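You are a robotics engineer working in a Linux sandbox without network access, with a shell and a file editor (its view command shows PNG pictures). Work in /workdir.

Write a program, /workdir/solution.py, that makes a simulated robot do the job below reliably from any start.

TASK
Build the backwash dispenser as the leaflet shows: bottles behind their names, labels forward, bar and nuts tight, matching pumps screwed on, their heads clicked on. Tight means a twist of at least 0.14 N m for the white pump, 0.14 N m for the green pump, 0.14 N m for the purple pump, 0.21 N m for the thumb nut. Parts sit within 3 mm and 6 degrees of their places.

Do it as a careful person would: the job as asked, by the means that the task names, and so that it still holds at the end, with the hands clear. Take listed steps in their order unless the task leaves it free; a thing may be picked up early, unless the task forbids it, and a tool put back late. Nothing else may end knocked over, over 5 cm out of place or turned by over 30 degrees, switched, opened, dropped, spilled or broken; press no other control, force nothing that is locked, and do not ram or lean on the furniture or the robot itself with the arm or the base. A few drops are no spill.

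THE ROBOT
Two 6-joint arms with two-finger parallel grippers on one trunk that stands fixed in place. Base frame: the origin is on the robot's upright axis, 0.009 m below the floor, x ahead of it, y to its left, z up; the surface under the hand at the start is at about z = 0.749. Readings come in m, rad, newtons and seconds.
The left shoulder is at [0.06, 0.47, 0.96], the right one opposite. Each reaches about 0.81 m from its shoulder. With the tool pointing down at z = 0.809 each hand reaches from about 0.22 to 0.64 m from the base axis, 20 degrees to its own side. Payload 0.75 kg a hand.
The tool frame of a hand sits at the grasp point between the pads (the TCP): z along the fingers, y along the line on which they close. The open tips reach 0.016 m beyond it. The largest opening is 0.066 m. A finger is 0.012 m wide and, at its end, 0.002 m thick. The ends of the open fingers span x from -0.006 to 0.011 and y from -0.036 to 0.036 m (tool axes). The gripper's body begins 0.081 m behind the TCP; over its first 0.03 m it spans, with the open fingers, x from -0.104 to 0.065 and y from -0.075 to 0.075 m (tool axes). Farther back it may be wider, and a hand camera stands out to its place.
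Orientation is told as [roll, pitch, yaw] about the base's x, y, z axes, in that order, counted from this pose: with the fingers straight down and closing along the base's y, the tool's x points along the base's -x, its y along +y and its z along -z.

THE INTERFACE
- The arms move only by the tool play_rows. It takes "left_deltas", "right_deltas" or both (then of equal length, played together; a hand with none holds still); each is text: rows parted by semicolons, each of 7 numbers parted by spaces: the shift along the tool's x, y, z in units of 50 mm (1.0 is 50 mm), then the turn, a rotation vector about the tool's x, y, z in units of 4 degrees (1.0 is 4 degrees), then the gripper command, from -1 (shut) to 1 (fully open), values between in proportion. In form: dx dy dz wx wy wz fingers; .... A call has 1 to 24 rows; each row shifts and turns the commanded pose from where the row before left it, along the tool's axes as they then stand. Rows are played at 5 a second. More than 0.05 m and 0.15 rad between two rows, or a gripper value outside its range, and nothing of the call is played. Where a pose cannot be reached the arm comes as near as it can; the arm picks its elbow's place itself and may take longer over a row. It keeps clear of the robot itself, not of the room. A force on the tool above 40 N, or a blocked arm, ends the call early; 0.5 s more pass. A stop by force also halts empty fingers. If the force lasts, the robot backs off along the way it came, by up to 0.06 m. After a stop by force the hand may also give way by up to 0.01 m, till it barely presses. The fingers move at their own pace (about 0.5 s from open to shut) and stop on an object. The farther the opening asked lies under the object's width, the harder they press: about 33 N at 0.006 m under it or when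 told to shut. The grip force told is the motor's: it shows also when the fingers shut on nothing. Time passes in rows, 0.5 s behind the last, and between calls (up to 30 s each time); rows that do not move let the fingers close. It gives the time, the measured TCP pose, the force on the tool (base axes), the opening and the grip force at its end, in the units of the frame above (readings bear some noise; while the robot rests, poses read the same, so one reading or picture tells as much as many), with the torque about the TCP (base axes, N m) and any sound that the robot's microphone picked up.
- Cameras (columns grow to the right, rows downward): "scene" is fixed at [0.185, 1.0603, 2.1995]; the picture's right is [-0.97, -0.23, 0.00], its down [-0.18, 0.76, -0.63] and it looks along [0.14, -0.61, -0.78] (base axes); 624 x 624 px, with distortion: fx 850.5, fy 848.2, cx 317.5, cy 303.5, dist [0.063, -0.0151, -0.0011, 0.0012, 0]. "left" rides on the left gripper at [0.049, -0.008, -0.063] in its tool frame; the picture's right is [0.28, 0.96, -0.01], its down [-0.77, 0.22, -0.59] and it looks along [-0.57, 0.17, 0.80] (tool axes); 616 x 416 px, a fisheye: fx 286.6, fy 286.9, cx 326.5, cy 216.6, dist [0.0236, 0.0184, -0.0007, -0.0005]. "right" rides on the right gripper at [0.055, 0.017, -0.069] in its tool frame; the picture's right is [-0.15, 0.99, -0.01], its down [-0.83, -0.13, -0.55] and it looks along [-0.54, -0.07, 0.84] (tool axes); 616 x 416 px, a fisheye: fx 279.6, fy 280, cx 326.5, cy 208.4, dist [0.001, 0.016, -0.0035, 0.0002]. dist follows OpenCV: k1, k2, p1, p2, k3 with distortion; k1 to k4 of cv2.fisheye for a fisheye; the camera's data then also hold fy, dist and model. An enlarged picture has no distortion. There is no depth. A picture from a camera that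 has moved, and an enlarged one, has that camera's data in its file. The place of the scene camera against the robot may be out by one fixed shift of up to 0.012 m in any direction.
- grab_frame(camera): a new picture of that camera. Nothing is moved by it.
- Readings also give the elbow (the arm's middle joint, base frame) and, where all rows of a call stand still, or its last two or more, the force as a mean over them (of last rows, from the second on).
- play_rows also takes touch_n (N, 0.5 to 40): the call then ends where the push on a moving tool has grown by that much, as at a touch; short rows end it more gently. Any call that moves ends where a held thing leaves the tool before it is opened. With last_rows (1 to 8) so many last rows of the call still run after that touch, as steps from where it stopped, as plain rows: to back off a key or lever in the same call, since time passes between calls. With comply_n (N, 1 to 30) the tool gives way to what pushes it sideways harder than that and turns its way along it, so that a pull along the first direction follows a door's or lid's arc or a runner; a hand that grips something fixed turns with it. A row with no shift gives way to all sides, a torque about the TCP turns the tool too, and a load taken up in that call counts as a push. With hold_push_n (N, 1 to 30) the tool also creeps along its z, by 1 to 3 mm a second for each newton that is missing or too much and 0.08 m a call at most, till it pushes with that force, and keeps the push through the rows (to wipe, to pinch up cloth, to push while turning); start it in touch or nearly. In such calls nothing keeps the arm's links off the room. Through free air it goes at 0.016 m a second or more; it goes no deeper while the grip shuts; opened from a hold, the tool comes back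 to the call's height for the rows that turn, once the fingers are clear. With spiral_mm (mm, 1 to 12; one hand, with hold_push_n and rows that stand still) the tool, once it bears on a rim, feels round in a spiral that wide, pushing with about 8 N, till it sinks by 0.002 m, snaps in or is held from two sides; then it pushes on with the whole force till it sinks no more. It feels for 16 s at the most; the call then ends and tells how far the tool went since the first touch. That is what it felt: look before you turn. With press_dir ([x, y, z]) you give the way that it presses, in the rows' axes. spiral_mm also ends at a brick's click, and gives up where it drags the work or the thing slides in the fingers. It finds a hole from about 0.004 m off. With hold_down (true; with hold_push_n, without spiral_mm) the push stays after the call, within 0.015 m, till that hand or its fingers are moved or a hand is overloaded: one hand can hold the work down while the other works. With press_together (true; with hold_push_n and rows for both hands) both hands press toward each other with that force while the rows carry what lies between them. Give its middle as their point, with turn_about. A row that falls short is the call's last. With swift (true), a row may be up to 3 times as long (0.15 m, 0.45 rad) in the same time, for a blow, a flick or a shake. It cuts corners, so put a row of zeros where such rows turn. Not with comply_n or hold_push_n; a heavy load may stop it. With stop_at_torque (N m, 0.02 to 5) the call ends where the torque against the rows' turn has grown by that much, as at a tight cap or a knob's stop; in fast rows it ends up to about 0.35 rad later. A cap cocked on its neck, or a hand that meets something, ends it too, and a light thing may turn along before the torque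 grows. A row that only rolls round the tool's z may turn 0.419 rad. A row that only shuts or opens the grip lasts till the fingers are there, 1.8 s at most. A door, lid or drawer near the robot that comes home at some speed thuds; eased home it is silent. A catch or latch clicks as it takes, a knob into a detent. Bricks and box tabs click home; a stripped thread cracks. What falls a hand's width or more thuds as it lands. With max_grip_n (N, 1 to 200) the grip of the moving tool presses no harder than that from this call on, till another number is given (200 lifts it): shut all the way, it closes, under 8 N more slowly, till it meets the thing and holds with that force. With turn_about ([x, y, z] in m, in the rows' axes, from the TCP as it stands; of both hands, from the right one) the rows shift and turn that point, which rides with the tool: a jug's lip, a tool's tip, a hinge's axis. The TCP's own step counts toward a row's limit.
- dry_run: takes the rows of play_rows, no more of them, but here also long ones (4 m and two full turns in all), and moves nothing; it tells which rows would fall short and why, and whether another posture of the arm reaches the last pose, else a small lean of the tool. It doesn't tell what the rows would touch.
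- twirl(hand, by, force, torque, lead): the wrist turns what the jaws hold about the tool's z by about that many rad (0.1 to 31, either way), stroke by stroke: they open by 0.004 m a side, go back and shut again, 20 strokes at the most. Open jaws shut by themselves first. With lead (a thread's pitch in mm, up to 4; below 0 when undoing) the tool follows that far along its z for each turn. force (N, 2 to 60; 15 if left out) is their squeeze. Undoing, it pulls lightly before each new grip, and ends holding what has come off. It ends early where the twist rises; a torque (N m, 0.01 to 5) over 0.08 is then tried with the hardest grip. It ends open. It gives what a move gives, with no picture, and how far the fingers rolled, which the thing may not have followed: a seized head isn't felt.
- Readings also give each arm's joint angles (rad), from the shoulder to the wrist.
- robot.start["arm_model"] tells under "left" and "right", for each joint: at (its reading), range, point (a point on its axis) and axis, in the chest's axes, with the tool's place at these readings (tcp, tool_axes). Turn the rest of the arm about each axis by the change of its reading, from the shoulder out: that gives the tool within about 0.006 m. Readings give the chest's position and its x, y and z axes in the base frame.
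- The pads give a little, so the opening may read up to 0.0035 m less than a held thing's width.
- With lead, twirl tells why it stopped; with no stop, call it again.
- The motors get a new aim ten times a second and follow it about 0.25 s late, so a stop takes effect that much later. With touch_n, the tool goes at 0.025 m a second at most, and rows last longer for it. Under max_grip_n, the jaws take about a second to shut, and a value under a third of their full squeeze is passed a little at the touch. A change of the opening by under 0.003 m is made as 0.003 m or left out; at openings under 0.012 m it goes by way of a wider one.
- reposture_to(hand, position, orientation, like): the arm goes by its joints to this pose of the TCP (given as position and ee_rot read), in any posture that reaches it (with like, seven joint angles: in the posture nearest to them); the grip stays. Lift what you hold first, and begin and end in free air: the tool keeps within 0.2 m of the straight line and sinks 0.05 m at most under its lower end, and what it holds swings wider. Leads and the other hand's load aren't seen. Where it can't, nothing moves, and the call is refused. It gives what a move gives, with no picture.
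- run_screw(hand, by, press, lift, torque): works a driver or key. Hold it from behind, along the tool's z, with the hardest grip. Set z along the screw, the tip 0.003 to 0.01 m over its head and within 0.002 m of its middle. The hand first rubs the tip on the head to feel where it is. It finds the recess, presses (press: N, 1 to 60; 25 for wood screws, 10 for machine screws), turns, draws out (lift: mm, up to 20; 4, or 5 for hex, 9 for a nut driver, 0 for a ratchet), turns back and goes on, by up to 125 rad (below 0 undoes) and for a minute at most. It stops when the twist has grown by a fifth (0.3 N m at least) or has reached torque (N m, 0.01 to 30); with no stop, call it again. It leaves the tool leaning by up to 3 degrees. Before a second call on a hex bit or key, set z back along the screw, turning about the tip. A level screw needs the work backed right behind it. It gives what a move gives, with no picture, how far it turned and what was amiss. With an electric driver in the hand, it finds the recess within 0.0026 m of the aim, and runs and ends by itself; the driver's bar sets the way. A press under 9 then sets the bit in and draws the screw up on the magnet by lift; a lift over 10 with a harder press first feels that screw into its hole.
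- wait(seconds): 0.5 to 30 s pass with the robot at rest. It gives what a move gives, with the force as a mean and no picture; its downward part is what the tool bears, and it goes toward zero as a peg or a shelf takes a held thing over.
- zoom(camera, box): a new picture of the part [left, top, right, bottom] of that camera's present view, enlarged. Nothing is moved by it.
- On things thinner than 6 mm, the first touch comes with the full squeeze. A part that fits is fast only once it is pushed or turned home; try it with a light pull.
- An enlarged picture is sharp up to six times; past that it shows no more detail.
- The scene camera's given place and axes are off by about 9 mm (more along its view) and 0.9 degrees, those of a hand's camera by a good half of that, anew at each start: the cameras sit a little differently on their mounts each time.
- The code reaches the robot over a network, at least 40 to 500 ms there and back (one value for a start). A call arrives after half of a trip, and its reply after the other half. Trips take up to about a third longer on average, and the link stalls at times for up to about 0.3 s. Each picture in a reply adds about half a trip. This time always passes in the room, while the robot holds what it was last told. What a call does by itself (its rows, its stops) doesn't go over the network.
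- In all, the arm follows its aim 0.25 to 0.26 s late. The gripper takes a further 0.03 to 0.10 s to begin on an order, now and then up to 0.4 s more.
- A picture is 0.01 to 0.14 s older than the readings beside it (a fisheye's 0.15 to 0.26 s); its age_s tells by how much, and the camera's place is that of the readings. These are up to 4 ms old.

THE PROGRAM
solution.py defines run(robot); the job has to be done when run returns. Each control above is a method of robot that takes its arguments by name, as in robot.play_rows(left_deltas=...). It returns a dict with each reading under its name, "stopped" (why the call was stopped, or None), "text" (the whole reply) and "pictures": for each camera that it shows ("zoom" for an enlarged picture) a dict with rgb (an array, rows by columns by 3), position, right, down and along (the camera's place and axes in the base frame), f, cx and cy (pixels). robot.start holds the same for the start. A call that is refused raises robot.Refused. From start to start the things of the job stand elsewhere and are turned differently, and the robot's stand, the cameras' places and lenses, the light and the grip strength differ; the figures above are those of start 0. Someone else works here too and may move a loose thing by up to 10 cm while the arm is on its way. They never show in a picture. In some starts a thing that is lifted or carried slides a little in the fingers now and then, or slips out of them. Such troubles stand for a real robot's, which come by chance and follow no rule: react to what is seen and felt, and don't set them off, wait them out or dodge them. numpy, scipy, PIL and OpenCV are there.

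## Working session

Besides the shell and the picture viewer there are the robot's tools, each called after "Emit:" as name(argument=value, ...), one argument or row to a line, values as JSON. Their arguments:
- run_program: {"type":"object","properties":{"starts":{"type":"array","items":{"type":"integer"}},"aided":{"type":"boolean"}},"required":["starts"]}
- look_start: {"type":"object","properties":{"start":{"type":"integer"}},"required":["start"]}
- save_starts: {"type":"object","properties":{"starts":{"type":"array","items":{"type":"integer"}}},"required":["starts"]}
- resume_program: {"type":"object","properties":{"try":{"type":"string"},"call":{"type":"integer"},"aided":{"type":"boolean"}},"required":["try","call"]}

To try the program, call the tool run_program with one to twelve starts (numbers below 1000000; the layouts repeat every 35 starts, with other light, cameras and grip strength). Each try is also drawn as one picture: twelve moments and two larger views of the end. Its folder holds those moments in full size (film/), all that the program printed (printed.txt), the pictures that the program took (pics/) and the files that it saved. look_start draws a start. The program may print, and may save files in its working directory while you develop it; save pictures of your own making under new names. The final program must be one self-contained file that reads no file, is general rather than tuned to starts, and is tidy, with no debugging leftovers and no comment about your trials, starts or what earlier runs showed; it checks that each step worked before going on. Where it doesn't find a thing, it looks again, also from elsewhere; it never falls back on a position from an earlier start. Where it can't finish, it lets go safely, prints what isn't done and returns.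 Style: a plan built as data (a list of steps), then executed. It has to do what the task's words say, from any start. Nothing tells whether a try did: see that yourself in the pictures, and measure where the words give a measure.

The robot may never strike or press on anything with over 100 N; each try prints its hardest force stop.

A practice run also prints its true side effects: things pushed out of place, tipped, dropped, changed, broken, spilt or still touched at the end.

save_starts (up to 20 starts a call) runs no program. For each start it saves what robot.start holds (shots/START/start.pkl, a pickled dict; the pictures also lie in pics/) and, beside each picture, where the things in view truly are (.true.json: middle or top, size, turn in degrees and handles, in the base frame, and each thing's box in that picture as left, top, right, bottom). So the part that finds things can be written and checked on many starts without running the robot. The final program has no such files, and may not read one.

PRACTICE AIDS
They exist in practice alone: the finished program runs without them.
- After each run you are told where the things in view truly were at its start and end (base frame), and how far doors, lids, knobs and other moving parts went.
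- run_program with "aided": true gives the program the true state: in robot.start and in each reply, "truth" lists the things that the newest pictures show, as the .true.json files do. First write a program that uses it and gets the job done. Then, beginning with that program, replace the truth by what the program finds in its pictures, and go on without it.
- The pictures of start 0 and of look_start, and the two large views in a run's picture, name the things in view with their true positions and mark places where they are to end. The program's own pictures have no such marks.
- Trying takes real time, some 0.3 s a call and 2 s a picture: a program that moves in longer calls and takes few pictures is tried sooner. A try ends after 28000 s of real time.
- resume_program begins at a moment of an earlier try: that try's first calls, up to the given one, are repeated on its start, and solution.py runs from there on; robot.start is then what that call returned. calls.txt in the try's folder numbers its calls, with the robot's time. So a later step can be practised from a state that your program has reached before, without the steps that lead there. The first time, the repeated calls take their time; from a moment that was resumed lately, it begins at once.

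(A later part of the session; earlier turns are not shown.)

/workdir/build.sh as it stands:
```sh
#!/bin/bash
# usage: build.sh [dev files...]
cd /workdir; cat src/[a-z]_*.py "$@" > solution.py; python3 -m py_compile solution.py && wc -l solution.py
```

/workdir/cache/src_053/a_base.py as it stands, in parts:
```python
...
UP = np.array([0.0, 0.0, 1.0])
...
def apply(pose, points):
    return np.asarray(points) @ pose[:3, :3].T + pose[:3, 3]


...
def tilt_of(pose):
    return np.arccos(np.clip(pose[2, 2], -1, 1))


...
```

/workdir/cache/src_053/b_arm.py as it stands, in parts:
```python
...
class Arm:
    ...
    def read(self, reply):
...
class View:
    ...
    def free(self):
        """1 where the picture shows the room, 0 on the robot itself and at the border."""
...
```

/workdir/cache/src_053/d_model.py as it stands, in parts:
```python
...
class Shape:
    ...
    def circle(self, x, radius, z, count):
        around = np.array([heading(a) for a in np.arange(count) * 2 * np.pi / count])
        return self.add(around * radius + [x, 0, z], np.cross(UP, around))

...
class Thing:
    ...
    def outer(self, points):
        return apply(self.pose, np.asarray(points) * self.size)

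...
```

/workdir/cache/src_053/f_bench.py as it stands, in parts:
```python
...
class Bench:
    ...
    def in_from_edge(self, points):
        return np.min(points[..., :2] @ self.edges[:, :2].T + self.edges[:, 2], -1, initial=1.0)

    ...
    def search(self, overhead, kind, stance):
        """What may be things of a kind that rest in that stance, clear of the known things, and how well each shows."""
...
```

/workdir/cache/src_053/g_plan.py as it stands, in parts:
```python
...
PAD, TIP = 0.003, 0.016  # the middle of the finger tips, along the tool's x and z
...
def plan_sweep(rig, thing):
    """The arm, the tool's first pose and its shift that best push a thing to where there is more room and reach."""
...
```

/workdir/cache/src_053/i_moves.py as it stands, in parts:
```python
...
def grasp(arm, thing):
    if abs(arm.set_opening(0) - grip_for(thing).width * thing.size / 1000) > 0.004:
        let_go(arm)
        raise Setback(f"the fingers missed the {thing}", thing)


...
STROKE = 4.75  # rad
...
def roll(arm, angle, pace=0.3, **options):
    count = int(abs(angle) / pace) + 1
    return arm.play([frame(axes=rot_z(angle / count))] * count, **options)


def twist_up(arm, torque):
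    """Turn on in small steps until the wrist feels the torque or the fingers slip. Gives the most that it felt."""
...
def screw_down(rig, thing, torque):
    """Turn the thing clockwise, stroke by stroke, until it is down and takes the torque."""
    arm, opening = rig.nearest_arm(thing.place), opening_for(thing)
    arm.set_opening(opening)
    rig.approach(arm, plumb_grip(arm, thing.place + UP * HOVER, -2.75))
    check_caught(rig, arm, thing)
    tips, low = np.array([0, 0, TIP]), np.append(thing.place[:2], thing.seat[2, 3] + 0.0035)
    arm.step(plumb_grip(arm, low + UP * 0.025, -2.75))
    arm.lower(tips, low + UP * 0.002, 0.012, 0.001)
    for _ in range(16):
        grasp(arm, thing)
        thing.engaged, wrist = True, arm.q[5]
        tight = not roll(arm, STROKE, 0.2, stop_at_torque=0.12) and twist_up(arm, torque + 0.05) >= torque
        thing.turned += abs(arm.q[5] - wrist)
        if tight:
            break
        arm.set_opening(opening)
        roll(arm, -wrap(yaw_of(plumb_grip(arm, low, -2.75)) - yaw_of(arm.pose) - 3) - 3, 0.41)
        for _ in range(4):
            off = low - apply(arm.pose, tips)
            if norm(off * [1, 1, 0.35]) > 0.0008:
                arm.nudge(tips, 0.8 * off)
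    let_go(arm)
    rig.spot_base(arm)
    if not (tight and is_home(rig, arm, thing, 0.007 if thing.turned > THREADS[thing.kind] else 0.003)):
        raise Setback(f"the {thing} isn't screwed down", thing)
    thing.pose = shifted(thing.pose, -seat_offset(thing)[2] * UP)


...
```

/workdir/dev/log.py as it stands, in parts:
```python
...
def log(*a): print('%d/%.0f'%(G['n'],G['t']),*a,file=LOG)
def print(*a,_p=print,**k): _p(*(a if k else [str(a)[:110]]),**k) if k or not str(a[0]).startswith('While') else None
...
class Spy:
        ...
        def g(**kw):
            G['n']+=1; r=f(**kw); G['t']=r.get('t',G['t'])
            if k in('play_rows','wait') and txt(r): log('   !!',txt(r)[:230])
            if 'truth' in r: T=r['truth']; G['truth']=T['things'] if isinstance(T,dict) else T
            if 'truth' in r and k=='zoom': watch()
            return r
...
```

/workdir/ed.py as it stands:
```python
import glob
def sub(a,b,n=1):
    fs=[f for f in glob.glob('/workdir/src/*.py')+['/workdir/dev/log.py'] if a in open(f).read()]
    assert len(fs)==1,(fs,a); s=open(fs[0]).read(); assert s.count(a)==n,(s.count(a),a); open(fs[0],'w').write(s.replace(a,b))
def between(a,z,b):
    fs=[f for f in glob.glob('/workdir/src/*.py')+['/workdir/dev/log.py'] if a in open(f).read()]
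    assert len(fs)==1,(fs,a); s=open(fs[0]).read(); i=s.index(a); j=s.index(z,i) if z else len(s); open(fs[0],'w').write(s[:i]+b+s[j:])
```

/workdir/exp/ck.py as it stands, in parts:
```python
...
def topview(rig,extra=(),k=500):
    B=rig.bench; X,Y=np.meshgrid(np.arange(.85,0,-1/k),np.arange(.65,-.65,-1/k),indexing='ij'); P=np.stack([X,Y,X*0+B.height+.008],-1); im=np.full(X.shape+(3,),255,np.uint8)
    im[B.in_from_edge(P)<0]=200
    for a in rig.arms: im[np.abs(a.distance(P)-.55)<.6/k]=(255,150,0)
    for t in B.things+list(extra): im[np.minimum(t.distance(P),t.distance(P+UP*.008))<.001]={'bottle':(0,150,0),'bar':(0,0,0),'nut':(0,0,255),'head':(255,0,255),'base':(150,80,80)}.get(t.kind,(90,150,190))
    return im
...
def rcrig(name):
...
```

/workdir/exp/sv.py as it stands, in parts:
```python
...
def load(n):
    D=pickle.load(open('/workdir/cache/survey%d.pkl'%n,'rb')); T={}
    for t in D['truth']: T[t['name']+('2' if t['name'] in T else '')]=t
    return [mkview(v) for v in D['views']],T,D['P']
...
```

Emit:
run_program(
  starts=[97,99,104,109,110,111,112,113,114,115,116,117],
  aided=true,
)

```text
start 97: the program ran to its end; ended at 2166 s after 1464 calls; force stops 0; side effects: none; picture: runs/053_start97/film.png
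truly, at the start (base frame, m): dispenser base middle [0.519, 0.025, 0.796], turned 166.0 degrees; white shampoo bottle middle [0.656, 0.496, 0.794], turned -108.0 degrees; green conditioner bottle middle [0.601, 0.375, 0.794], turned -45.0 degrees; purple toner bottle middle [0.642, 0.275, 0.794], turned 84.0 degrees; locking bar middle [0.511, 0.319, 0.748], turned -82.0 degrees; white pump middle [0.591, -0.297, 0.811], turned 54.0 degrees; white pump head middle [0.498, -0.291, 0.743], turned -11.0 degrees; green pump middle [0.566, -0.357, 0.811], turned 110.0 degrees; green pump head middle [0.314, -0.34, 0.743], turned -149.0 degrees; purple pump middle [0.616, -0.236, 0.811], turned 29.0 degrees; purple pump head middle [0.464, -0.225, 0.743], turned 34.0 degrees; thumb nut middle [0.42, -0.134, 0.739], turned -106.0 degrees; thumb nut middle [0.335, -0.172, 0.739], turned -106.0 degrees; bar rest middle [0.508, 0.321, 0.738], turned -100.0 degrees
truly, at the end (base frame, m): dispenser base middle [0.341, -0.038, 0.796], turned -99.0 degrees; white shampoo bottle middle [0.353, 0.039, 0.807], turned -99.0 degrees; green conditioner bottle middle [0.341, -0.038, 0.807], turned -99.0 degrees; purple toner bottle middle [0.33, -0.116, 0.807], turned -99.0 degrees; locking bar middle [0.341, -0.039, 0.843], turned -99.0 degrees; white pump middle [0.353, 0.039, 0.829], turned 41.0 degrees; white pump head middle [0.342, 0.041, 0.893], turned -98.0 degrees; green pump middle [0.341, -0.038, 0.829], turned 106.0 degrees; green pump head middle [0.33, -0.036, 0.893], turned -100.0 degrees; purple pump middle [0.33, -0.116, 0.829], turned 31.0 degrees; purple pump head middle [0.319, -0.114, 0.893], turned -98.0 degrees; thumb nut middle [0.32, -0.182, 0.854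], turned 117.0 degrees; thumb nut middle [0.363, 0.105, 0.854], turned -32.0 degrees

start 99: the program ran to its end; ended at 2060 s after 1456 calls; force stops 0; side effects: none; picture: runs/053_start99/film.png
truly, at the start (base frame, m): dispenser base middle [0.551, -0.061, 0.8], turned 96.0 degrees; white shampoo bottle middle [0.542, 0.258, 0.798], turned -90.0 degrees; green conditioner bottle middle [0.54, 0.389, 0.798], turned 83.0 degrees; purple toner bottle middle [0.448, 0.232, 0.798], turned -137.0 degrees; locking bar middle [0.358, 0.262, 0.751], turned 86.0 degrees; white pump middle [0.603, -0.396, 0.816], turned 44.0 degrees; white pump head middle [0.407, -0.293, 0.747], turned -58.0 degrees; green pump middle [0.581, -0.459, 0.816], turned 161.0 degrees; green pump head middle [0.36, -0.389, 0.747], turned -61.0 degrees; purple pump middle [0.624, -0.334, 0.816], turned -61.0 degrees; purple pump head middle [0.432, -0.426, 0.747], turned -71.0 degrees; thumb nut middle [0.302, -0.115, 0.743], turned -120.0 degrees; thumb nut middle [0.361, -0.241, 0.743], turned -82.0 degrees; bar rest middle [0.353, 0.262, 0.742], turned -107.0 degrees
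truly, at the end (base frame, m): dispenser base middle [0.339, -0.007, 0.8], turned 103.0 degrees; white shampoo bottle middle [0.357, -0.084, 0.811], turned 103.0 degrees; green conditioner bottle middle [0.339, -0.007, 0.811], turned 102.0 degrees; purple toner bottle middle [0.321, 0.07, 0.811], turned 103.0 degrees; locking bar middle [0.339, -0.006, 0.848], turned 103.0 degrees; white pump middle [0.357, -0.084, 0.834], turned 19.0 degrees; white pump head middle [0.369, -0.081, 0.899], turned 103.0 degrees; green pump middle [0.339, -0.007, 0.834], turned 161.0 degrees; green pump head middle [0.35, -0.005, 0.898], turned 104.0 degrees; purple pump middle [0.321, 0.07, 0.834], turned -71.0 degrees; purple pump head middle [0.332, 0.073, 0.899], turned 105.0 degrees; thumb nut middle [0.372, -0.15, 0.859], turned 176.0 degrees; thumb nut middle [0.307, 0.136, 0.859], turned 121.0 degrees

start 104: the program ran to its end; ended at 1944 s after 1400 calls; force stops 0; side effects: none; picture: runs/053_start104/film.png
truly, at the start (base frame, m): dispenser base middle [0.493, -0.002, 0.792], turned -96.0 degrees; white shampoo bottle middle [0.562, 0.223, 0.791], turned 65.0 degrees; green conditioner bottle middle [0.596, 0.327, 0.791], turned 103.0 degrees; purple toner bottle middle [0.552, 0.423, 0.791], turned -69.0 degrees; locking bar middle [0.419, 0.19, 0.747], turned 84.0 degrees; white pump middle [0.556, -0.296, 0.807], turned -177.0 degrees; white pump head middle [0.449, -0.28, 0.743], turned -85.0 degrees; green pump middle [0.612, -0.406, 0.807], turned 6.0 degrees; green pump head middle [0.449, -0.223, 0.743], turned -101.0 degrees; purple pump middle [0.584, -0.351, 0.807], turned 17.0 degrees; purple pump head middle [0.332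, -0.348, 0.743], turned -159.0 degrees; thumb nut middle [0.346, -0.158, 0.74], turned -63.0 degrees; thumb nut middle [0.285, -0.287, 0.74], turned -104.0 degrees; bar rest middle [0.417, 0.188, 0.738], turned -103.0 degrees; pump stand middle [0.584, -0.351, 0.782], turned -63.0 degrees
truly, at the end (base frame, m): dispenser base middle [0.338, -0.022, 0.792], turned -90.0 degrees; white shampoo bottle middle [0.337, 0.052, 0.803], turned -90.0 degrees; green conditioner bottle middle [0.339, -0.021, 0.803], turned -90.0 degrees; purple toner bottle middle [0.339, -0.096, 0.803], turned -90.0 degrees; locking bar middle [0.337, -0.023, 0.837], turned -90.0 degrees; white pump middle [0.337, 0.052, 0.824], turned -135.0 degrees; white pump head middle [0.326, 0.052, 0.884], turned -89.0 degrees; green pump middle [0.339, -0.021, 0.824], turned 75.0 degrees; green pump head middle [0.328, -0.022, 0.884], turned -89.0 degrees; purple pump middle [0.339, -0.096, 0.824], turned 70.0 degrees; purple pump head middle [0.329, -0.096, 0.884], turned -89.0 degrees; thumb nut middle [0.337, 0.114, 0.847], turned 147.0 degrees; thumb nut middle [0.339, -0.159, 0.847], turned -134.0 degrees

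start 109: the program ran to its end; ended at 2697 s after 1412 calls; force stops 0; side effects: none; picture: runs/053_start109/film.png
truly, at the start (base frame, m): dispenser base middle [0.481, 0.128, 0.79], turned -74.0 degrees; white shampoo bottle middle [0.491, 0.441, 0.788], turned 144.0 degrees; green conditioner bottle middle [0.406, 0.513, 0.788], turned -59.0 degrees; purple toner bottle middle [0.39, 0.389, 0.788], turned -121.0 degrees; locking bar middle [0.287, 0.307, 0.746], turned 87.0 degrees; white pump middle [0.559, -0.177, 0.804], turned -80.0 degrees; white pump head middle [0.484, -0.228, 0.741], turned -96.0 degrees; green pump middle [0.574, -0.296, 0.804], turned -81.0 degrees; green pump head middle [0.434, -0.149, 0.741], turned -59.0 degrees; purple pump middle [0.567, -0.236, 0.804], turned -95.0 degrees; purple pump head middle [0.361, -0.301, 0.741], turned 60.0 degrees; thumb nut middle [0.369, -0.033, 0.738], turned -50.0 degrees; thumb nut middle [0.315, -0.131, 0.738], turned -71.0 degrees; bar rest middle [0.289, 0.307, 0.737], turned -98.0 degrees; pump stand middle [0.567, -0.236, 0.78], turned -83.0 degrees
truly, at the end (base frame, m): dispenser base middle [0.337, -0.044, 0.79], turned -113.0 degrees; white shampoo bottle middle [0.364, 0.023, 0.8], turned -113.0 degrees; green conditioner bottle middle [0.336, -0.044, 0.8], turned -113.0 degrees; purple toner bottle middle [0.308, -0.11, 0.8], turned -113.0 degrees; locking bar middle [0.336, -0.043, 0.834], turned -113.0 degrees; white pump middle [0.364, 0.023, 0.821], turned 179.0 degrees; white pump head middle [0.355, 0.027, 0.88], turned -112.0 degrees; green pump middle [0.336, -0.044, 0.821], turned -179.0 degrees; green pump head middle [0.326, -0.04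, 0.879], turned -112.0 degrees; purple pump middle [0.308, -0.11, 0.821], turned 156.0 degrees; purple pump head middle [0.299, -0.106, 0.879], turned -113.0 degrees; thumb nut middle [0.388, 0.079, 0.843], turned 164.0 degrees; thumb nut middle [0.285, -0.167, 0.843], turned -6.0 degrees

start 110: the program ran to its end; ended at 2667 s after 1499 calls; force stops 0; side effects: none; picture: runs/053_start110/film.png
truly, at the start (base frame, m): dispenser base middle [0.479, -0.022, 0.807], turned 0.0 degrees; white shampoo bottle middle [0.566, 0.236, 0.805], turned 144.0 degrees; green conditioner bottle middle [0.506, 0.072, 0.805], turned -123.0 degrees; purple toner bottle middle [0.532, 0.345, 0.805], turned -106.0 degrees; locking bar middle [0.435, 0.317, 0.762], turned 87.0 degrees; white pump middle [0.617, -0.332, 0.822], turned 60.0 degrees; white pump head middle [0.395, -0.419, 0.757], turned -60.0 degrees; green pump middle [0.607, -0.393, 0.822], turned -116.0 degrees; green pump head middle [0.404, -0.32, 0.757], turned 48.0 degrees; purple pump middle [0.598, -0.454, 0.822], turned 120.0 degrees; purple pump head middle [0.495, -0.215, 0.757], turned -127.0 degrees; thumb nut middle [0.357, -0.125, 0.753], turned -9.0 degrees; thumb nut middle [0.383, -0.219, 0.753], turned 153.0 degrees; pump stand middle [0.607, -0.393, 0.796], turned -99.0 degrees; bar rest middle [0.44, 0.32, 0.753], turned -93.0 degrees
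truly, at the end (base frame, m): dispenser base middle [0.351, -0.038, 0.807], turned 88.0 degrees; white shampoo bottle middle [0.349, -0.112, 0.817], turned 88.0 degrees; green conditioner bottle middle [0.351, -0.037, 0.817], turned 88.0 degrees; purple toner bottle middle [0.354, 0.037, 0.817], turned 88.0 degrees; locking bar middle [0.351, -0.038, 0.852], turned 88.0 degrees; white pump middle [0.349, -0.112, 0.839], turned 149.0 degrees; white pump head middle [0.36, -0.112, 0.9], turned 88.0 degrees; green pump middle [0.351, -0.037, 0.839], turned -17.0 degrees; green pump head middle [0.362, -0.037, 0.9], turned 89.0 degrees; purple pump middle [0.354, 0.037, 0.839], turned -131.0 degrees; purple pump head middle [0.364, 0.036, 0.9], turned 89.0 degrees; thumb nut middle [0.355, 0.1, 0.862], turned -164.0 degrees; thumb nut middle [0.346, -0.175, 0.862], turned -136.0 degrees

start 111: the program ran to its end; ended at 1978 s after 1368 calls; force stops 0; side effects: none; picture: runs/053_start111/film.png
truly, at the start (base frame, m): dispenser base middle [0.421, 0.0, 0.791], turned -38.0 degrees; white shampoo bottle middle [0.56, 0.285, 0.789], turned -22.0 degrees; green conditioner bottle middle [0.565, 0.392, 0.789], turned -101.0 degrees; purple toner bottle middle [0.487, 0.183, 0.789], turned -178.0 degrees; locking bar middle [0.325, 0.376, 0.746], turned -96.0 degrees; white pump middle [0.542, -0.26, 0.805], turned 93.0 degrees; white pump head middle [0.246, -0.364, 0.742], turned -112.0 degrees; green pump middle [0.513, -0.378, 0.805], turned 100.0 degrees; green pump head middle [0.372, -0.231, 0.742], turned 127.0 degrees; purple pump middle [0.527, -0.319, 0.805], turned -147.0 degrees; purple pump head middle [0.292, -0.328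, 0.742], turned -73.0 degrees; thumb nut middle [0.266, -0.18, 0.738], turned 133.0 degrees; thumb nut middle [0.259, -0.267, 0.738], turned -106.0 degrees; pump stand middle [0.527, -0.319, 0.78], turned -104.0 degrees; bar rest middle [0.321, 0.371, 0.737], turned -90.0 degrees; leaflet middle [0.733, 0.034, 0.868], turned -85.0 degrees
truly, at the end (base frame, m): dispenser base middle [0.386, -0.033, 0.791], turned -58.0 degrees; white shampoo bottle middle [0.347, 0.029, 0.801], turned -59.0 degrees; green conditioner bottle middle [0.386, -0.033, 0.801], turned -59.0 degrees; purple toner bottle middle [0.425, -0.095, 0.801], turned -59.0 degrees; locking bar middle [0.386, -0.033, 0.835], turned 122.0 degrees; white pump middle [0.347, 0.029, 0.822], turned 146.0 degrees; white pump head middle [0.338, 0.024, 0.882], turned -59.0 degrees; green pump middle [0.386, -0.033, 0.822], turned 174.0 degrees; green pump head middle [0.377, -0.038, 0.882], turned -58.0 degrees; purple pump middle [0.425, -0.095, 0.822], turned -104.0 degrees; purple pump head middle [0.415, -0.101, 0.882], turned -58.0 degrees; thumb nut middle [0.315, 0.082, 0.845], turned -147.0 degrees; thumb nut middle [0.457, -0.148, 0.845], turned -43.0 degrees

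start 112: the program ran to its end; ended at 2404 s after 1342 calls; force stops 0; side effects: none; picture: runs/053_start112/film.png
truly, at the start (base frame, m): dispenser base middle [0.42, 0.029, 0.798], turned -90.0 degrees; white shampoo bottle middle [0.528, 0.204, 0.796], turned 97.0 degrees; green conditioner bottle middle [0.386, 0.329, 0.796], turned -81.0 degrees; purple toner bottle middle [0.461, 0.355, 0.796], turned -110.0 degrees; locking bar middle [0.253, 0.357, 0.752], turned -58.0 degrees; white pump middle [0.452, -0.387, 0.813], turned -32.0 degrees; white pump head middle [0.259, -0.364, 0.747], turned -110.0 degrees; green pump middle [0.463, -0.324, 0.813], turned 37.0 degrees; green pump head middle [0.358, -0.178, 0.747], turned 103.0 degrees; purple pump middle [0.473, -0.262, 0.813], turned -100.0 degrees; purple pump head middle [0.245, -0.303, 0.747], turned -72.0 degrees; thumb nut middle [0.283, -0.135, 0.743], turned -134.0 degrees; thumb nut middle [0.327, -0.268, 0.743], turned 124.0 degrees; pump stand middle [0.463, -0.324, 0.787], turned -100.0 degrees; leaflet middle [0.693, -0.095, 0.872], turned -97.0 degrees; bar rest middle [0.255, 0.356, 0.742], turned -71.0 degrees
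truly, at the end (base frame, m): dispenser base middle [0.342, -0.005, 0.798], turned -55.0 degrees; white shampoo bottle middle [0.299, 0.057, 0.809], turned -55.0 degrees; green conditioner bottle middle [0.341, -0.005, 0.809], turned -56.0 degrees; purple toner bottle middle [0.385, -0.069, 0.809], turned -56.0 degrees; locking bar middle [0.342, -0.006, 0.844], turned -55.0 degrees; white pump middle [0.299, 0.057, 0.83], turned -110.0 degrees; white pump head middle [0.29, 0.051, 0.893], turned -55.0 degrees; green pump middle [0.341, -0.005, 0.83], turned -32.0 degrees; green pump head middle [0.332, -0.011, 0.893], turned -56.0 degrees; purple pump middle [0.385, -0.069, 0.83], turned 170.0 degrees; purple pump head middle [0.376, -0.075, 0.893], turned -57.0 degrees; thumb nut middle [0.422, -0.122, 0.855], turned -162.0 degrees; thumb nut middle [0.262, 0.111, 0.855], turned 52.0 degrees

start 113: the program ran to its end; ended at 2369 s after 1594 calls; force stops 0; side effects: none; picture: runs/053_start113/film.png
truly, at the start (base frame, m): dispenser base middle [0.574, -0.103, 0.814], turned 80.0 degrees; white shampoo bottle middle [0.639, 0.249, 0.812], turned -42.0 degrees; green conditioner bottle middle [0.486, 0.232, 0.812], turned 148.0 degrees; purple toner bottle middle [0.54, 0.136, 0.812], turned -111.0 degrees; locking bar middle [0.4, 0.135, 0.763], turned 99.0 degrees; white pump middle [0.62, -0.465, 0.83], turned 10.0 degrees; white pump head middle [0.422, -0.391, 0.76], turned -121.0 degrees; green pump middle [0.634, -0.333, 0.83], turned 143.0 degrees; green pump head middle [0.539, -0.346, 0.76], turned 113.0 degrees; purple pump middle [0.627, -0.399, 0.83], turned -150.0 degrees; purple pump head middle [0.426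, -0.464, 0.76], turned 105.0 degrees; thumb nut middle [0.457, -0.312, 0.756], turned -101.0 degrees; thumb nut middle [0.374, -0.224, 0.756], turned -86.0 degrees; bar rest middle [0.404, 0.132, 0.754], turned -67.0 degrees
truly, at the end (base frame, m): dispenser base middle [0.376, -0.105, 0.814], turned 95.0 degrees; white shampoo bottle middle [0.383, -0.185, 0.825], turned 94.0 degrees; green conditioner bottle middle [0.376, -0.104, 0.825], turned 95.0 degrees; purple toner bottle middle [0.37, -0.024, 0.825], turned 95.0 degrees; locking bar middle [0.376, -0.105, 0.863], turned -86.0 degrees; white pump middle [0.383, -0.185, 0.848], turned 63.0 degrees; white pump head middle [0.394, -0.184, 0.914], turned 94.0 degrees; green pump middle [0.376, -0.104, 0.848], turned -172.0 degrees; green pump head middle [0.388, -0.104, 0.914], turned 94.0 degrees; purple pump middle [0.37, -0.024, 0.848], turned -92.0 degrees; purple pump head middle [0.381, -0.023, 0.913], turned 95.0 degrees; thumb nut middle [0.364, 0.043, 0.873], turned -84.0 degrees; thumb nut middle [0.388, -0.253, 0.873], turned 32.0 degrees

start 114: the program ran to its end; ended at 2942 s after 1740 calls; force stops 0; side effects: none; picture: runs/053_start114/film.png
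truly, at the start (base frame, m): dispenser base middle [0.486, -0.01, 0.793], turned 22.0 degrees; white shampoo bottle middle [0.561, 0.362, 0.791], turned -104.0 degrees; green conditioner bottle middle [0.702, 0.449, 0.791], turned -96.0 degrees; purple toner bottle middle [0.535, 0.259, 0.791], turned -38.0 degrees; locking bar middle [0.44, 0.372, 0.748], turned 82.0 degrees; white pump middle [0.594, -0.327, 0.808], turned -90.0 degrees; white pump head middle [0.455, -0.288, 0.743], turned 93.0 degrees; green pump middle [0.603, -0.266, 0.808], turned 133.0 degrees; green pump head middle [0.409, -0.146, 0.743], turned 70.0 degrees; purple pump middle [0.612, -0.204, 0.808], turned -114.0 degrees; purple pump head middle [0.473, -0.158, 0.743], turned -90.0 degrees; thumb nut middle [0.43, -0.333, 0.739], turned -60.0 degrees; thumb nut middle [0.377, -0.209, 0.739], turned 62.0 degrees; pump stand middle [0.603, -0.266, 0.782], turned -98.0 degrees
truly, at the end (base frame, m): dispenser base middle [0.35, -0.031, 0.793], turned 93.0 degrees; white shampoo bottle middle [0.354, -0.105, 0.803], turned 93.0 degrees; green conditioner bottle middle [0.35, -0.031, 0.803], turned 93.0 degrees; purple toner bottle middle [0.346, 0.044, 0.803], turned 93.0 degrees; locking bar middle [0.349, -0.031, 0.838], turned 93.0 degrees; white pump middle [0.354, -0.105, 0.825], turned 13.0 degrees; white pump head middle [0.365, -0.104, 0.886], turned 94.0 degrees; green pump middle [0.35, -0.031, 0.825], turned -128.0 degrees; green pump head middle [0.361, -0.031, 0.886], turned 92.0 degrees; purple pump middle [0.346, 0.044, 0.825], turned -13.0 degrees; purple pump head middle [0.357, 0.045, 0.886], turned 94.0 degrees; thumb nut middle [0.344, 0.107, 0.848], turned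 -95.0 degrees; thumb nut middle [0.356, -0.169, 0.848], turned -63.0 degrees

start 115: the program ran to its end; ended at 2429 s after 1452 calls; force stops 0; side effects: none; picture: runs/053_start115/film.png
truly, at the start (base frame, m): dispenser base middle [0.47, -0.015, 0.793], turned -81.0 degrees; white shampoo bottle middle [0.333, 0.335, 0.792], turned -100.0 degrees; green conditioner bottle middle [0.472, 0.227, 0.792], turned -74.0 degrees; purple toner bottle middle [0.564, 0.414, 0.792], turned -113.0 degrees; locking bar middle [0.288, 0.147, 0.749], turned 95.0 degrees; white pump middle [0.522, -0.352, 0.808], turned 58.0 degrees; white pump head middle [0.257, -0.255, 0.744], turned -53.0 degrees; green pump middle [0.561, -0.4, 0.808], turned -20.0 degrees; green pump head middle [0.234, -0.314, 0.744], turned -103.0 degrees; purple pump middle [0.484, -0.305, 0.808], turned 14.0 degrees; purple pump head middle [0.371, -0.447, 0.744], turned -58.0 degrees; thumb nut middle [0.304, -0.088, 0.741], turned -107.0 degrees; thumb nut middle [0.352, -0.239, 0.741], turned -113.0 degrees; bar rest middle [0.29, 0.149, 0.74], turned -102.0 degrees; pump stand middle [0.522, -0.352, 0.783], turned -51.0 degrees
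truly, at the end (base frame, m): dispenser base middle [0.366, -0.029, 0.793], turned -106.0 degrees; white shampoo bottle middle [0.385, 0.042, 0.804], turned -105.0 degrees; green conditioner bottle middle [0.366, -0.029, 0.804], turned -105.0 degrees; purple toner bottle middle [0.347, -0.099, 0.804], turned -106.0 degrees; locking bar middle [0.365, -0.029, 0.838], turned 74.0 degrees; white pump middle [0.385, 0.042, 0.825], turned 39.0 degrees; white pump head middle [0.375, 0.045, 0.884], turned -105.0 degrees; green pump middle [0.366, -0.029, 0.825], turned -89.0 degrees; green pump head middle [0.356, -0.027, 0.884], turned -104.0 degrees; purple pump middle [0.347, -0.099, 0.825], turned -86.0 degrees; purple pump head middle [0.337, -0.097, 0.884], turned -106.0 degrees; thumb nut middle [0.402, 0.101, 0.848], turned 31.0 degrees; thumb nut middle [0.33, -0.16, 0.848], turned 177.0 degrees

start 116: the program ran to its end; ended at 2142 s after 1323 calls; force stops 0; side effects: none; picture: runs/053_start116/film.png
truly, at the start (base frame, m): dispenser base middle [0.563, -0.096, 0.794], turned 91.0 degrees; white shampoo bottle middle [0.546, 0.25, 0.793], turned -75.0 degrees; green conditioner bottle middle [0.6, 0.176, 0.793], turned -103.0 degrees; purple toner bottle middle [0.645, 0.351, 0.793], turned -50.0 degrees; locking bar middle [0.396, 0.291, 0.752], turned 74.0 degrees; white pump middle [0.582, -0.4, 0.808], turned -168.0 degrees; white pump head middle [0.465, -0.359, 0.747], turned 67.0 degrees; green pump middle [0.556, -0.349, 0.808], turned -163.0 degrees; green pump head middle [0.404, -0.217, 0.747], turned -153.0 degrees; purple pump middle [0.607, -0.452, 0.808], turned -56.0 degrees; purple pump head middle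 [0.374, -0.368, 0.747], turned -97.0 degrees; thumb nut middle [0.34, -0.222, 0.744], turned -81.0 degrees; thumb nut middle [0.44, -0.291, 0.744], turned 130.0 degrees; bar rest middle [0.391, 0.29, 0.743], turned -80.0 degrees; pump stand middle [0.582, -0.4, 0.784], turned -64.0 degrees
truly, at the end (base frame, m): dispenser base middle [0.386, -0.045, 0.794], turned 110.0 degrees; white shampoo bottle middle [0.411, -0.109, 0.804], turned 110.0 degrees; green conditioner bottle middle [0.386, -0.044, 0.804], turned 110.0 degrees; purple toner bottle middle [0.362, 0.02, 0.804], turned 110.0 degrees; locking bar middle [0.387, -0.045, 0.836], turned 110.0 degrees; white pump middle [0.411, -0.109, 0.823], turned -72.0 degrees; white pump head middle [0.42, -0.106, 0.88], turned 110.0 degrees; green pump middle [0.386, -0.044, 0.823], turned -78.0 degrees; green pump head middle [0.396, -0.041, 0.88], turned 110.0 degrees; purple pump middle [0.362, 0.02, 0.823], turned 61.0 degrees; purple pump head middle [0.371, 0.024, 0.88], turned 111.0 degrees; thumb nut middle [0.341, 0.075, 0.845], turned 1.0 degrees; thumb nut middle [0.431, -0.165, 0.845], turned 99.0 degrees

start 117: the program ran to its end; ended at 2483 s after 1461 calls; force stops 0; side effects: none; picture: runs/053_start117/film.png
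truly, at the start (base frame, m): dispenser base middle [0.499, 0.04, 0.805], turned 65.0 degrees; white shampoo bottle middle [0.514, 0.355, 0.803], turned -82.0 degrees; green conditioner bottle middle [0.65, 0.353, 0.803], turned 165.0 degrees; purple toner bottle middle [0.55, 0.268, 0.803], turned -142.0 degrees; locking bar middle [0.429, 0.357, 0.762], turned -108.0 degrees; white pump middle [0.51, -0.286, 0.819], turned -40.0 degrees; white pump head middle [0.419, -0.161, 0.758], turned -58.0 degrees; green pump middle [0.516, -0.343, 0.819], turned 53.0 degrees; green pump head middle [0.47, -0.415, 0.758], turned -93.0 degrees; purple pump middle [0.503, -0.228, 0.819], turned 16.0 degrees; purple pump head middle [0.309, -0.256, 0.758], turned -107.0 degrees; thumb nut middle [0.358, -0.053, 0.754], turned -97.0 degrees; thumb nut middle [0.328, -0.174, 0.754], turned -51.0 degrees; pump stand middle [0.51, -0.286, 0.795], turned -83.0 degrees; bar rest middle [0.423, 0.355, 0.754], turned -102.0 degrees; leaflet middle [0.733, -0.009, 0.885], turned -103.0 degrees
truly, at the end (base frame, m): dispenser base middle [0.319, -0.022, 0.805], turned 81.0 degrees; white shampoo bottle middle [0.309, -0.091, 0.814], turned 81.0 degrees; green conditioner bottle middle [0.318, -0.022, 0.814], turned 82.0 degrees; purple toner bottle middle [0.329, 0.048, 0.814], turned 82.0 degrees; locking bar middle [0.318, -0.022, 0.847], turned 81.0 degrees; white pump middle [0.309, -0.091, 0.834], turned -49.0 degrees; white pump head middle [0.319, -0.093, 0.892], turned 81.0 degrees; green pump middle [0.318, -0.022, 0.834], turned 122.0 degrees; green pump head middle [0.328, -0.024, 0.892], turned 82.0 degrees; purple pump middle [0.329, 0.048, 0.834], turned 18.0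 degrees; purple pump head middle [0.339, 0.046, 0.892], turned 82.0 degrees; thumb nut middle [0.3, -0.15, 0.857], turned -125.0 degrees; thumb nut middle [0.338, 0.106, 0.857], turned -11.0 degrees
```

```bash
cd /workdir && python3 sumlog.py 053 | cut -c1-150; for d in runs/053_start*; do echo -n "${d##*start}: "; grep -E ' front |WRONG' $d/log.txt | awk '{printf "%s ", ($2=="WRONG"?"W":$NF)}'; echo; done; grep -h twist runs/053_start*/log.txt | awk '{print $NF, $(NF-1)}' | sort -n | head -8; cat runs/053_start117/printed.txt | head; ls runs/053_start117 | grep -v '^f[0-9r]'
```

```text
== 97 1464/2166  15 click the purple head on cpu77 J12 ok
== 99 1456/2060  15 click the purple head on cpu73 J12 ok
    353 EXC the white bottle shows a blank side
== 104 1400/1944  15 click the purple head on cpu77 J12 BAD 1 ['head [74.7 -9.1 -0.1] y1 t2']
== 109 1412/2696  15 click the purple head on cpu71 J12 ok
== 110 1499/2666  15 click the purple head on cpu80 J12 ok
== 111 1368/1978  15 click the purple head on cpu74 J12 ok
    283 EXC the green bottle shows a blank side
== 112 1342/2403  15 click the purple head on cpu73 J12 ok
== 113 1594/2369  15 click the purple head on cpu110 J12 ok
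    229 !! (right hand): the held thing left the tool
== 114 1740/2942  15 click the purple head on cpu282 J12 ok
    581 EXC the purple bottle shows a blank side
    860 !! (right hand): the held thing left the tool
    861 EXC the nut slipped out of the fingers
    1433 MOVED white pump head [-68. 60. 0.] yaw 11.0 tilt 0 since 1424
    1433 EXC the white head is not where it was
== 115 1452/2428  15 click the purple head on cpu98 J12 ok
    502 MOVED nut [ 331. -356. 741.] 0
    502 EXC the nut is not where it was
== 116 1323/2142  15 click the purple head on cpu69 J12 ok
== 117 1461/2482  15 click the purple head on cpu84 J12 ok
    312 EXC the white bottle shows a blank side
    540 !! (left hand): the held thing left the tool
    541 EXC the bar slipped out of the fingers
104: 1.00 1.00 1.00 
109: 1.00 1.00 1.00 
110: 1.00 1.00 1.00 
111: W 1.00 -0.89 -0.96 1.00 1.00 
112: 1.00 1.00 1.00 
113: 1.00 1.00 1.00 
114: W 1.00 1.00 -1.00 -1.00 1.00 
115: 1.00 1.00 1.00 
116: 1.00 1.00 1.00 
117: W -1.00 -1.00 1.00 1.00 1.00 
97: 1.00 1.00 1.00 
99: W -1.00 -1.00 1.00 1.00 1.00 
-0.11 twist
-0.08 twist
-0.06 twist
-0.04 twist
0.18 0.25
0.24 0.29
0.25 0.25
0.26 0.27
calls.txt
film
film.png
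log.txt
names-1.jpg
names1.jpg
pics
printed.txt
raw.npy
solution.py
trail.pkl
```

```bash
cd /workdir && grep -hE -B2 -A4 'twist -?[0-9.]+$' runs/053_start*/log.txt | sed -E 's/ +/ /g' | cut -c1-170 | head -24; grep -h twist runs/053_start11[01]/log.txt | sed -E 's/ +/ /g'; python3 - <<'EOF'
import pickle
T=pickle.load(open('/workdir/runs/053_start104/trail.pkl','rb'))
for t in T[-1][1]:
    if 'purple' in t['name'] : print(t)
EOF
```

```text
1182/2040 !! stopped in row 12 (right hand): the torque grew by the amount asked; the commanded pose is now the measured one
1182/2040 roll 1.97 M-0.31 [ 352.8 -101.4 865.4]
1183/2041 twist -0.11
1188/2048 grasp w30.3 g28 [ 352.5 -103.7 865.7] T[ 354 -106 825] y19 t0
1189/2049 !! stopped in row 3 (right hand): the torque grew by the amount asked; the commanded pose is now the measured one
1189/2049 roll 0.15 M-0.26 [ 352. -103.3 865.7]
1194/2054 twist 0.0 0.04 0.08 0.29 0.44
--
1403/2380 !! stopped in row 12 (left hand): the torque grew by the amount asked; the commanded pose is now the measured one
1403/2380 roll 2.05 M-0.31 [344.2 46.8 865.6]
1404/2381 twist -0.06
1410/2389 grasp w30.3 g28 [344.9 46.2 865.7] T[347 44 825] y-5 t0
1411/2391 !! stopped in row 3 (left hand): the torque grew by the amount asked; the commanded pose is now the measured one
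1411/2391 roll 0.15 M-0.25 [345.4 46.1 865.8]
1416/2396 twist 0.0 0.04 0.16 0.25 0.4
--
942/1576 !! stopped in row 12 (right hand): the torque grew by the amount asked; the commanded pose is now the measured one
942/1576 roll 1.97 M-0.30 [387.7 -44. 864.8]
943/1577 twist -0.04
947/1584 grasp w28.1 g34 [386.8 -43.4 864.2] T[385 -45 824] y-70 t1
948/1585 !! stopped in row 3 (right hand): the torque grew by the amount asked; the commanded pose is now the measured one
948/1585 roll 0.09 M-0.14 [387.3 -43.8 864.3]
952/1589 twist 0.02 -0.02 0.28 0.51
--
754/1375 twist 0.18 0.23 0.3 0.33 0.35
885/1638 twist 0.19 0.28 0.31 0.25 0.21 0.25 0.18
1004/1841 twist 0.04 0.01 0.1 0.21 0.27 0.29
1107/2011 twist 0.01 0.01 0.19 0.29 0.26
1213/2204 twist 0.01 0.01 0.06 0.29 0.24
626/942 twist 0.09 0.24 0.27 0.27 0.27 0.36 0.38
756/1170 twist 0.18 0.31 0.3 0.31 0.32 0.43
858/1326 twist 0.02 0.04 0.07 0.29 0.27
964/1472 twist 0.05 0.05 0.1 0.24 0.2 0.21 0.2 0.23 0.28
1059/1602 twist 0.02 -0.01 0.08 0.23 0.31
{'name': 'purple toner bottle', 'centre': [0.339, -0.096, 0.803], 'size': [0.051, 0.051, 0.117], 'yaw': -90.0, 'tilt': 0, 'foot_top_z': [0.744, 0.861]}
{'name': 'purple pump', 'centre': [0.339, -0.096, 0.824], 'size': [0.032, 0.032, 0.118], 'yaw': 70.0, 'tilt': 0, 'foot_top_z': [0.765, 0.883]}
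{'name': 'purple pump head', 'centre': [0.329, -0.096, 0.884], 'size': [0.025, 0.046, 0.021], 'yaw': -89.0, 'tilt': 2, 'foot_top_z': [0.873, 0.895]}
```

View /workdir/runs/053_start104/film.png

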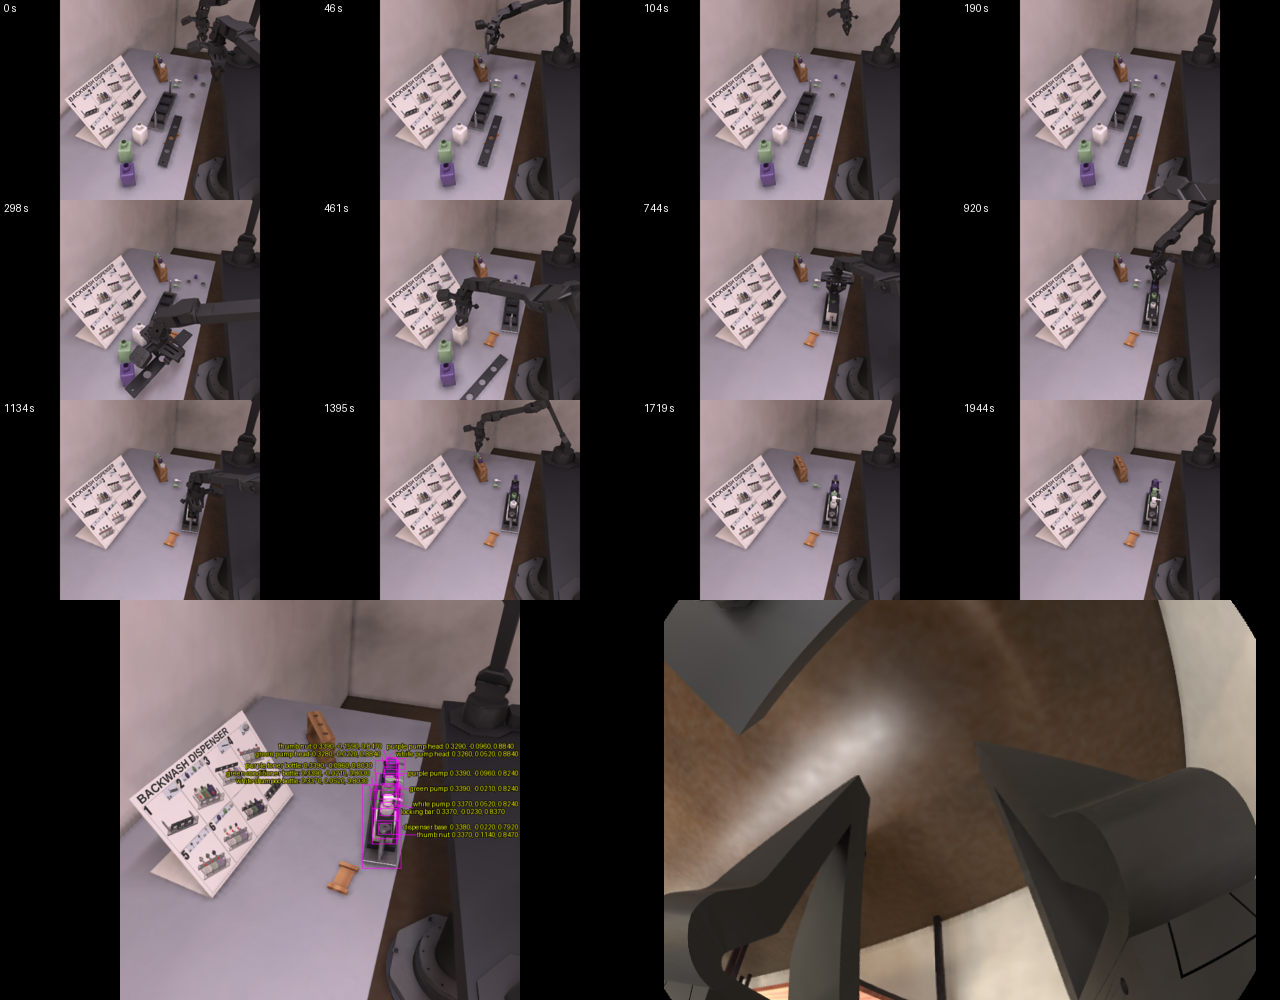

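```bash
cd /workdir && cat > exp/tw.py <<'EOF'
import glob,re,sys,numpy as np
rows={'nut':[],'pump':[]}; free=[]
for f in sorted(sum([glob.glob('/workdir/runs/%s_start*/log.txt'%r) for r in sys.argv[1:]],[])):
    seq=[]; g=0
    for l in open(f):
        m=re.search(r'grasp w[\d.]+ g(\d+)',l)
        if m: g=int(m[1])
        m=re.search(r'roll (4.7\d) M(\S+)',l)
        if m: free.append(float(m[2]))
        if ' twist ' in l: seq.append([float(x) for x in l.split('twist')[1].split()])
        m=re.search(r'home (?:\w+ )?(nut|pump) True',l)
        if m and seq:
            best=max(max(np.convolve(s+[0,0],[1/3]*3,'valid')) for s in seq); b2=max(max(np.convolve(s+[0],[.5]*2,'valid')) for s in seq)
            rows[m[1]].append((b2,f.split('/')[-2],g,seq)); seq=[]
print('free',np.mean(free),np.std(free),len(free))
for k,r in rows.items():
    r.sort(); print(k,len(r),np.percentile([x[0] for x in r],[0,10,50,90,100]))
    for x in r[:10 if k=='nut' else 4]: print('  %.3f'%x[0],x[1],'g',x[2],*x[3])
EOF
python3 exp/tw.py 047 048 052 053
```

```text
free 0.04074701195219123 0.03403390243530637 1004
nut 92 [0.295 0.32  0.335 0.365 0.38 ]
  0.295 053_start110 g 33 [0.19, 0.28, 0.31, 0.25, 0.21, 0.25, 0.18]
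  0.300 047_start82 g 24 [0.15, 0.19, 0.23, 0.27, 0.24, 0.31, 0.29, 0.12]
  0.310 047_start86 g 26 [0.1, 0.25, 0.28, 0.23, 0.33, 0.29, 0.27, 0.29, 0.28, 0.29, 0.14]
  0.315 048_start91 g 33 [0.1, 0.2, 0.21, 0.23, 0.28, 0.28, 0.31, 0.32, 0.31, 0.25, 0.35, 0.06]
  0.320 053_start109 g 33 [0.1, 0.21, 0.29, 0.35]
  0.320 053_start112 g 23 [0.08, 0.19, 0.32, 0.29, 0.35]
  0.320 047_start72 g 33 [0.13, 0.26, 0.38]
  0.320 047_start74 g 32 [0.11, 0.27, 0.25, 0.25, 0.32, 0.29, 0.3, 0.34]
  0.320 047_start76 g 33 [0.19, 0.25, 0.27, 0.31, 0.32, 0.3, 0.34]
  0.320 047_start77 g 34 [0.21, 0.26, 0.31, 0.33]
pump 137 [0.25  0.255 0.275 0.329 0.46 ]
  0.250 047_start74 g 32 [0.02, 0.04, 0.23, 0.27]
  0.250 048_start92 g 31 [0.02, 0.04, 0.22, 0.28]
  0.250 048_start94 g 34 [0.01, 0.0, 0.1, 0.18, 0.28, 0.22]
  0.250 053_start109 g 34 [0.03, 0.02, 0.23, 0.27]
```

```bash
cd /workdir && cat > /tmp/e.py <<'EOF'
from ed import *
sub('''    for _ in range(16):
        grasp(arm, thing)
        thing.engaged, wrist = True, arm.q[5]
        tight = not roll(arm, STROKE, 0.2, stop_at_torque=0.12) and twist_up(arm, torque + 0.05) >= torque
''','''    reserves = iter((0.06, 0.05, 0.03))  # where the fingers slip early, they get a few more tries at a good reserve
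    for _ in range(20):
        grasp(arm, thing)
        thing.engaged, wrist = True, arm.q[5]
        stopped = not roll(arm, STROKE, 0.2, stop_at_torque=0.12)
        tight = stopped and twist_up(arm, torque + 0.06) >= torque + next(reserves, 0)
''')
EOF
PYTHONPATH=. python3 /tmp/e.py; ./build.sh dev/log.py; cat exp/t14.py; sed -n 1,30p exp/ck.py | cut -c1-200; ls cache/rc | grep _sw
```

```text
2846 solution.py
exec(open('/workdir/exp/ck.py').read())
done=set()
for f in sorted(glob.glob('/workdir/cache/rc/%s*_rl.pkl'%sys.argv[1]),key=lambda f:[int(x) for x in f.split('/')[-1].split('_')[:3]]):
    D=pickle.load(open(f,'rb')); key=(f.split('/')[-1].split('_')[1],D['part'])
    if key in done: continue
    done.add(key); rig,V,D=rcrig(f); B=rig.bench; p=B.parts[D['part']]; t0=time.time()
    try: l=righting_leg(rig,p); out='%s cost %.1f to tilt %.0f'%(l.arm.hand,l.cost,np.degrees(tilt_of(l.goal))) if np.isfinite(l.cost) else 'SWEEP %s'%(plan_sweep(rig,p)[2]*1e3)
    except Setback as e: out='NONE'
    o=min(B.but(p),key=lambda o:o.distance(p.middle[None])[0])
    print(f.split('/')[-1][:-7],p,np.int_((p.middle-UP*B.height)*1e3),'axis',p.pose[:3,2],'r%.2f'%rig.nearest_arm(p.middle).distance(p.middle),'near',o,'%.0f'%(1e3*o.distance(p.middle[None])[0]),out,'%.0fs'%(time.time()-t0),flush=True)
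exec(open('/workdir/exp/sv.py').read())
np.set_printoptions(precision=1,suppress=True,linewidth=200)
class FR: pass
def ckrig(name):
    r=FR(); r.start=pickle.load(open(([f for f in ['/workdir/shots/%s/start.pkl'%name.split('_')[0]] if glob.glob(f)]+['/workdir/shots/0/start.pkl'])[0],'rb')); rig=Rig(r); D=pickle.load(open('/workdi
    for a,x in zip(rig.arms,D['arms']): a.errors,a.told_mount,a.lead,a.fingers=x
    rig.scene.errors=D['scene']; B.height,B.size,B.edges=D['B']; B.missing=[]
    for n,(P,s,d) in D['fix'].items(): sh=Shape(); sh.__dict__.update(d); B.fixtures[n]=Thing(n,P,s,sh)
    for t,d in zip(B.parts,D['parts']): t.__dict__.update({**d,'shape':t.shape,'host':None if d['host'] is None else B.parts[d['host']]})
    return rig
def topview(rig,extra=(),k=500):
    B=rig.bench; X,Y=np.meshgrid(np.arange(.85,0,-1/k),np.arange(.65,-.65,-1/k),indexing='ij'); P=np.stack([X,Y,X*0+B.height+.008],-1); im=np.full(X.shape+(3,),255,np.uint8)
    im[B.in_from_edge(P)<0]=200
    for a in rig.arms: im[np.abs(a.distance(P)-.55)<.6/k]=(255,150,0)
    for t in B.things+list(extra): im[np.minimum(t.distance(P),t.distance(P+UP*.008))<.001]={'bottle':(0,150,0),'bar':(0,0,0),'nut':(0,0,255),'head':(255,0,255),'base':(150,80,80)}.get(t.kind,(90,150,
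    return im
def loadcase(f):
    D=pickle.load(open(f,'rb')); rig=ckrig(D['ck']); c,k=D['lost'].split(); p=rig.bench.one(k,c); rig.bench.missing=[p]; p.mounted=False
    return rig,p,[mkview(v) for v in D['views']],D['truth']
CASES=sorted(glob.glob('/workdir/cache/case_*.pkl'))
MID={'bottle':[0,0,.059],'pump':[0,0,-.0254],'head':[0,-.0112,.0105],'nut':[0,0,.007]}
def allcases():
    for f in CASES: yield f[-12:-4],lambda f=f:loadcase(f)
    for n in range(35,41):
        for k in (0,1,5,6):
            def g(n=n,k=k):
                rig=ckrig('%d_9999.0'%n); B=rig.bench; D=pickle.load(open('/workdir/cache/drop%d.pkl'%n,'rb')); M=B.all('head')+B.all('nut')+B.all('pump')[:2]+B.all('bottle')[:2]
                for m,P in zip(M,pickle.load(open('/workdir/cache/dropposes%d.pkl'%n,'rb'))):
                    if P is None: B.missing.append(m)
                    else: m.pose=P
051_19_1931_sw.pkl
051_19_2124_sw.pkl
051_19_2275_sw.pkl
051_19_2425_sw.pkl
051_19_2605_sw.pkl
051_19_2809_sw.pkl
051_1_1152_sw.pkl
051_1_1178_sw.pkl
051_1_1204_sw.pkl
051_1_1230_sw.pkl
051_1_1256_sw.pkl
051_1_1282_sw.pkl
051_1_1308_sw.pkl
051_4_829_sw.pkl
051_4_857_sw.pkl
051_4_883_sw.pkl
051_4_909_sw.pkl
051_4_935_sw.pkl
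051_4_961_sw.pkl
051_4_987_sw.pkl
```

```bash
cd /workdir && cat > exp/t16.py <<'EOF'
exec(open('/workdir/exp/ck.py').read())
names=['051_1_1152_sw','051_4_829_sw','049_10_1749_rl','050_15_794_rl','050_16_661_rl']; ims=[]
for n in names:
    rig,V,D=rcrig('/workdir/cache/rc/%s.pkl'%n); B=rig.bench; p=B.parts[D['part']]; im=topview(rig,k=900); px=lambda q:(int((.65-q[1])*900),int((.85-q[0])*900))
    for q in p.outer(p.shape.points): cv2.circle(im,px(q),1,(0,160,255),-1)
    t0=time.time()
    try:
        a,T,s=plan_sweep(rig,p); tip=apply(T,[PAD,0,TIP]); cv2.arrowedLine(im,px(tip),px(tip+s),(0,0,255),2); out='%s %s lean %.1f'%(a.hand,s*1e3,np.pi-tilt_of(T))
    except Setback: out='NONE'
    print(n,p,np.int_((p.middle-UP*B.height)*1e3),'tilt %.0f'%np.degrees(tilt_of(p.pose)),'edge %.0f'%(1e3*B.in_from_edge(p.middle)),out,'%.0fs'%(time.time()-t0))
    c=px(p.middle); ims.append(np.pad(im,((200,200),(200,200),(0,0)))[c[1]+30:c[1]+370,c[0]+30:c[0]+370])
cv2.imwrite('/workdir/v/a.jpg',cv2.resize(np.hstack(ims),None,fx=.75,fy=.75,interpolation=cv2.INTER_AREA))
EOF
python3 exp/t16.py
```

```text
051_1_1152_sw purple pump [ 599 -226   16] tilt 91 edge 323 NONE 4s
051_4_829_sw bar [248 -22   2] tilt 0 edge 48 NONE 1s
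049_10_1749_rl purple head [249 -42  10] tilt 84 edge 53 NONE 6s
050_15_794_rl white bottle [568 344  28] tilt 90 edge 285 NONE 1s
050_16_661_rl nut [471 -90  12] tilt 90 edge 264 NONE 4s
```

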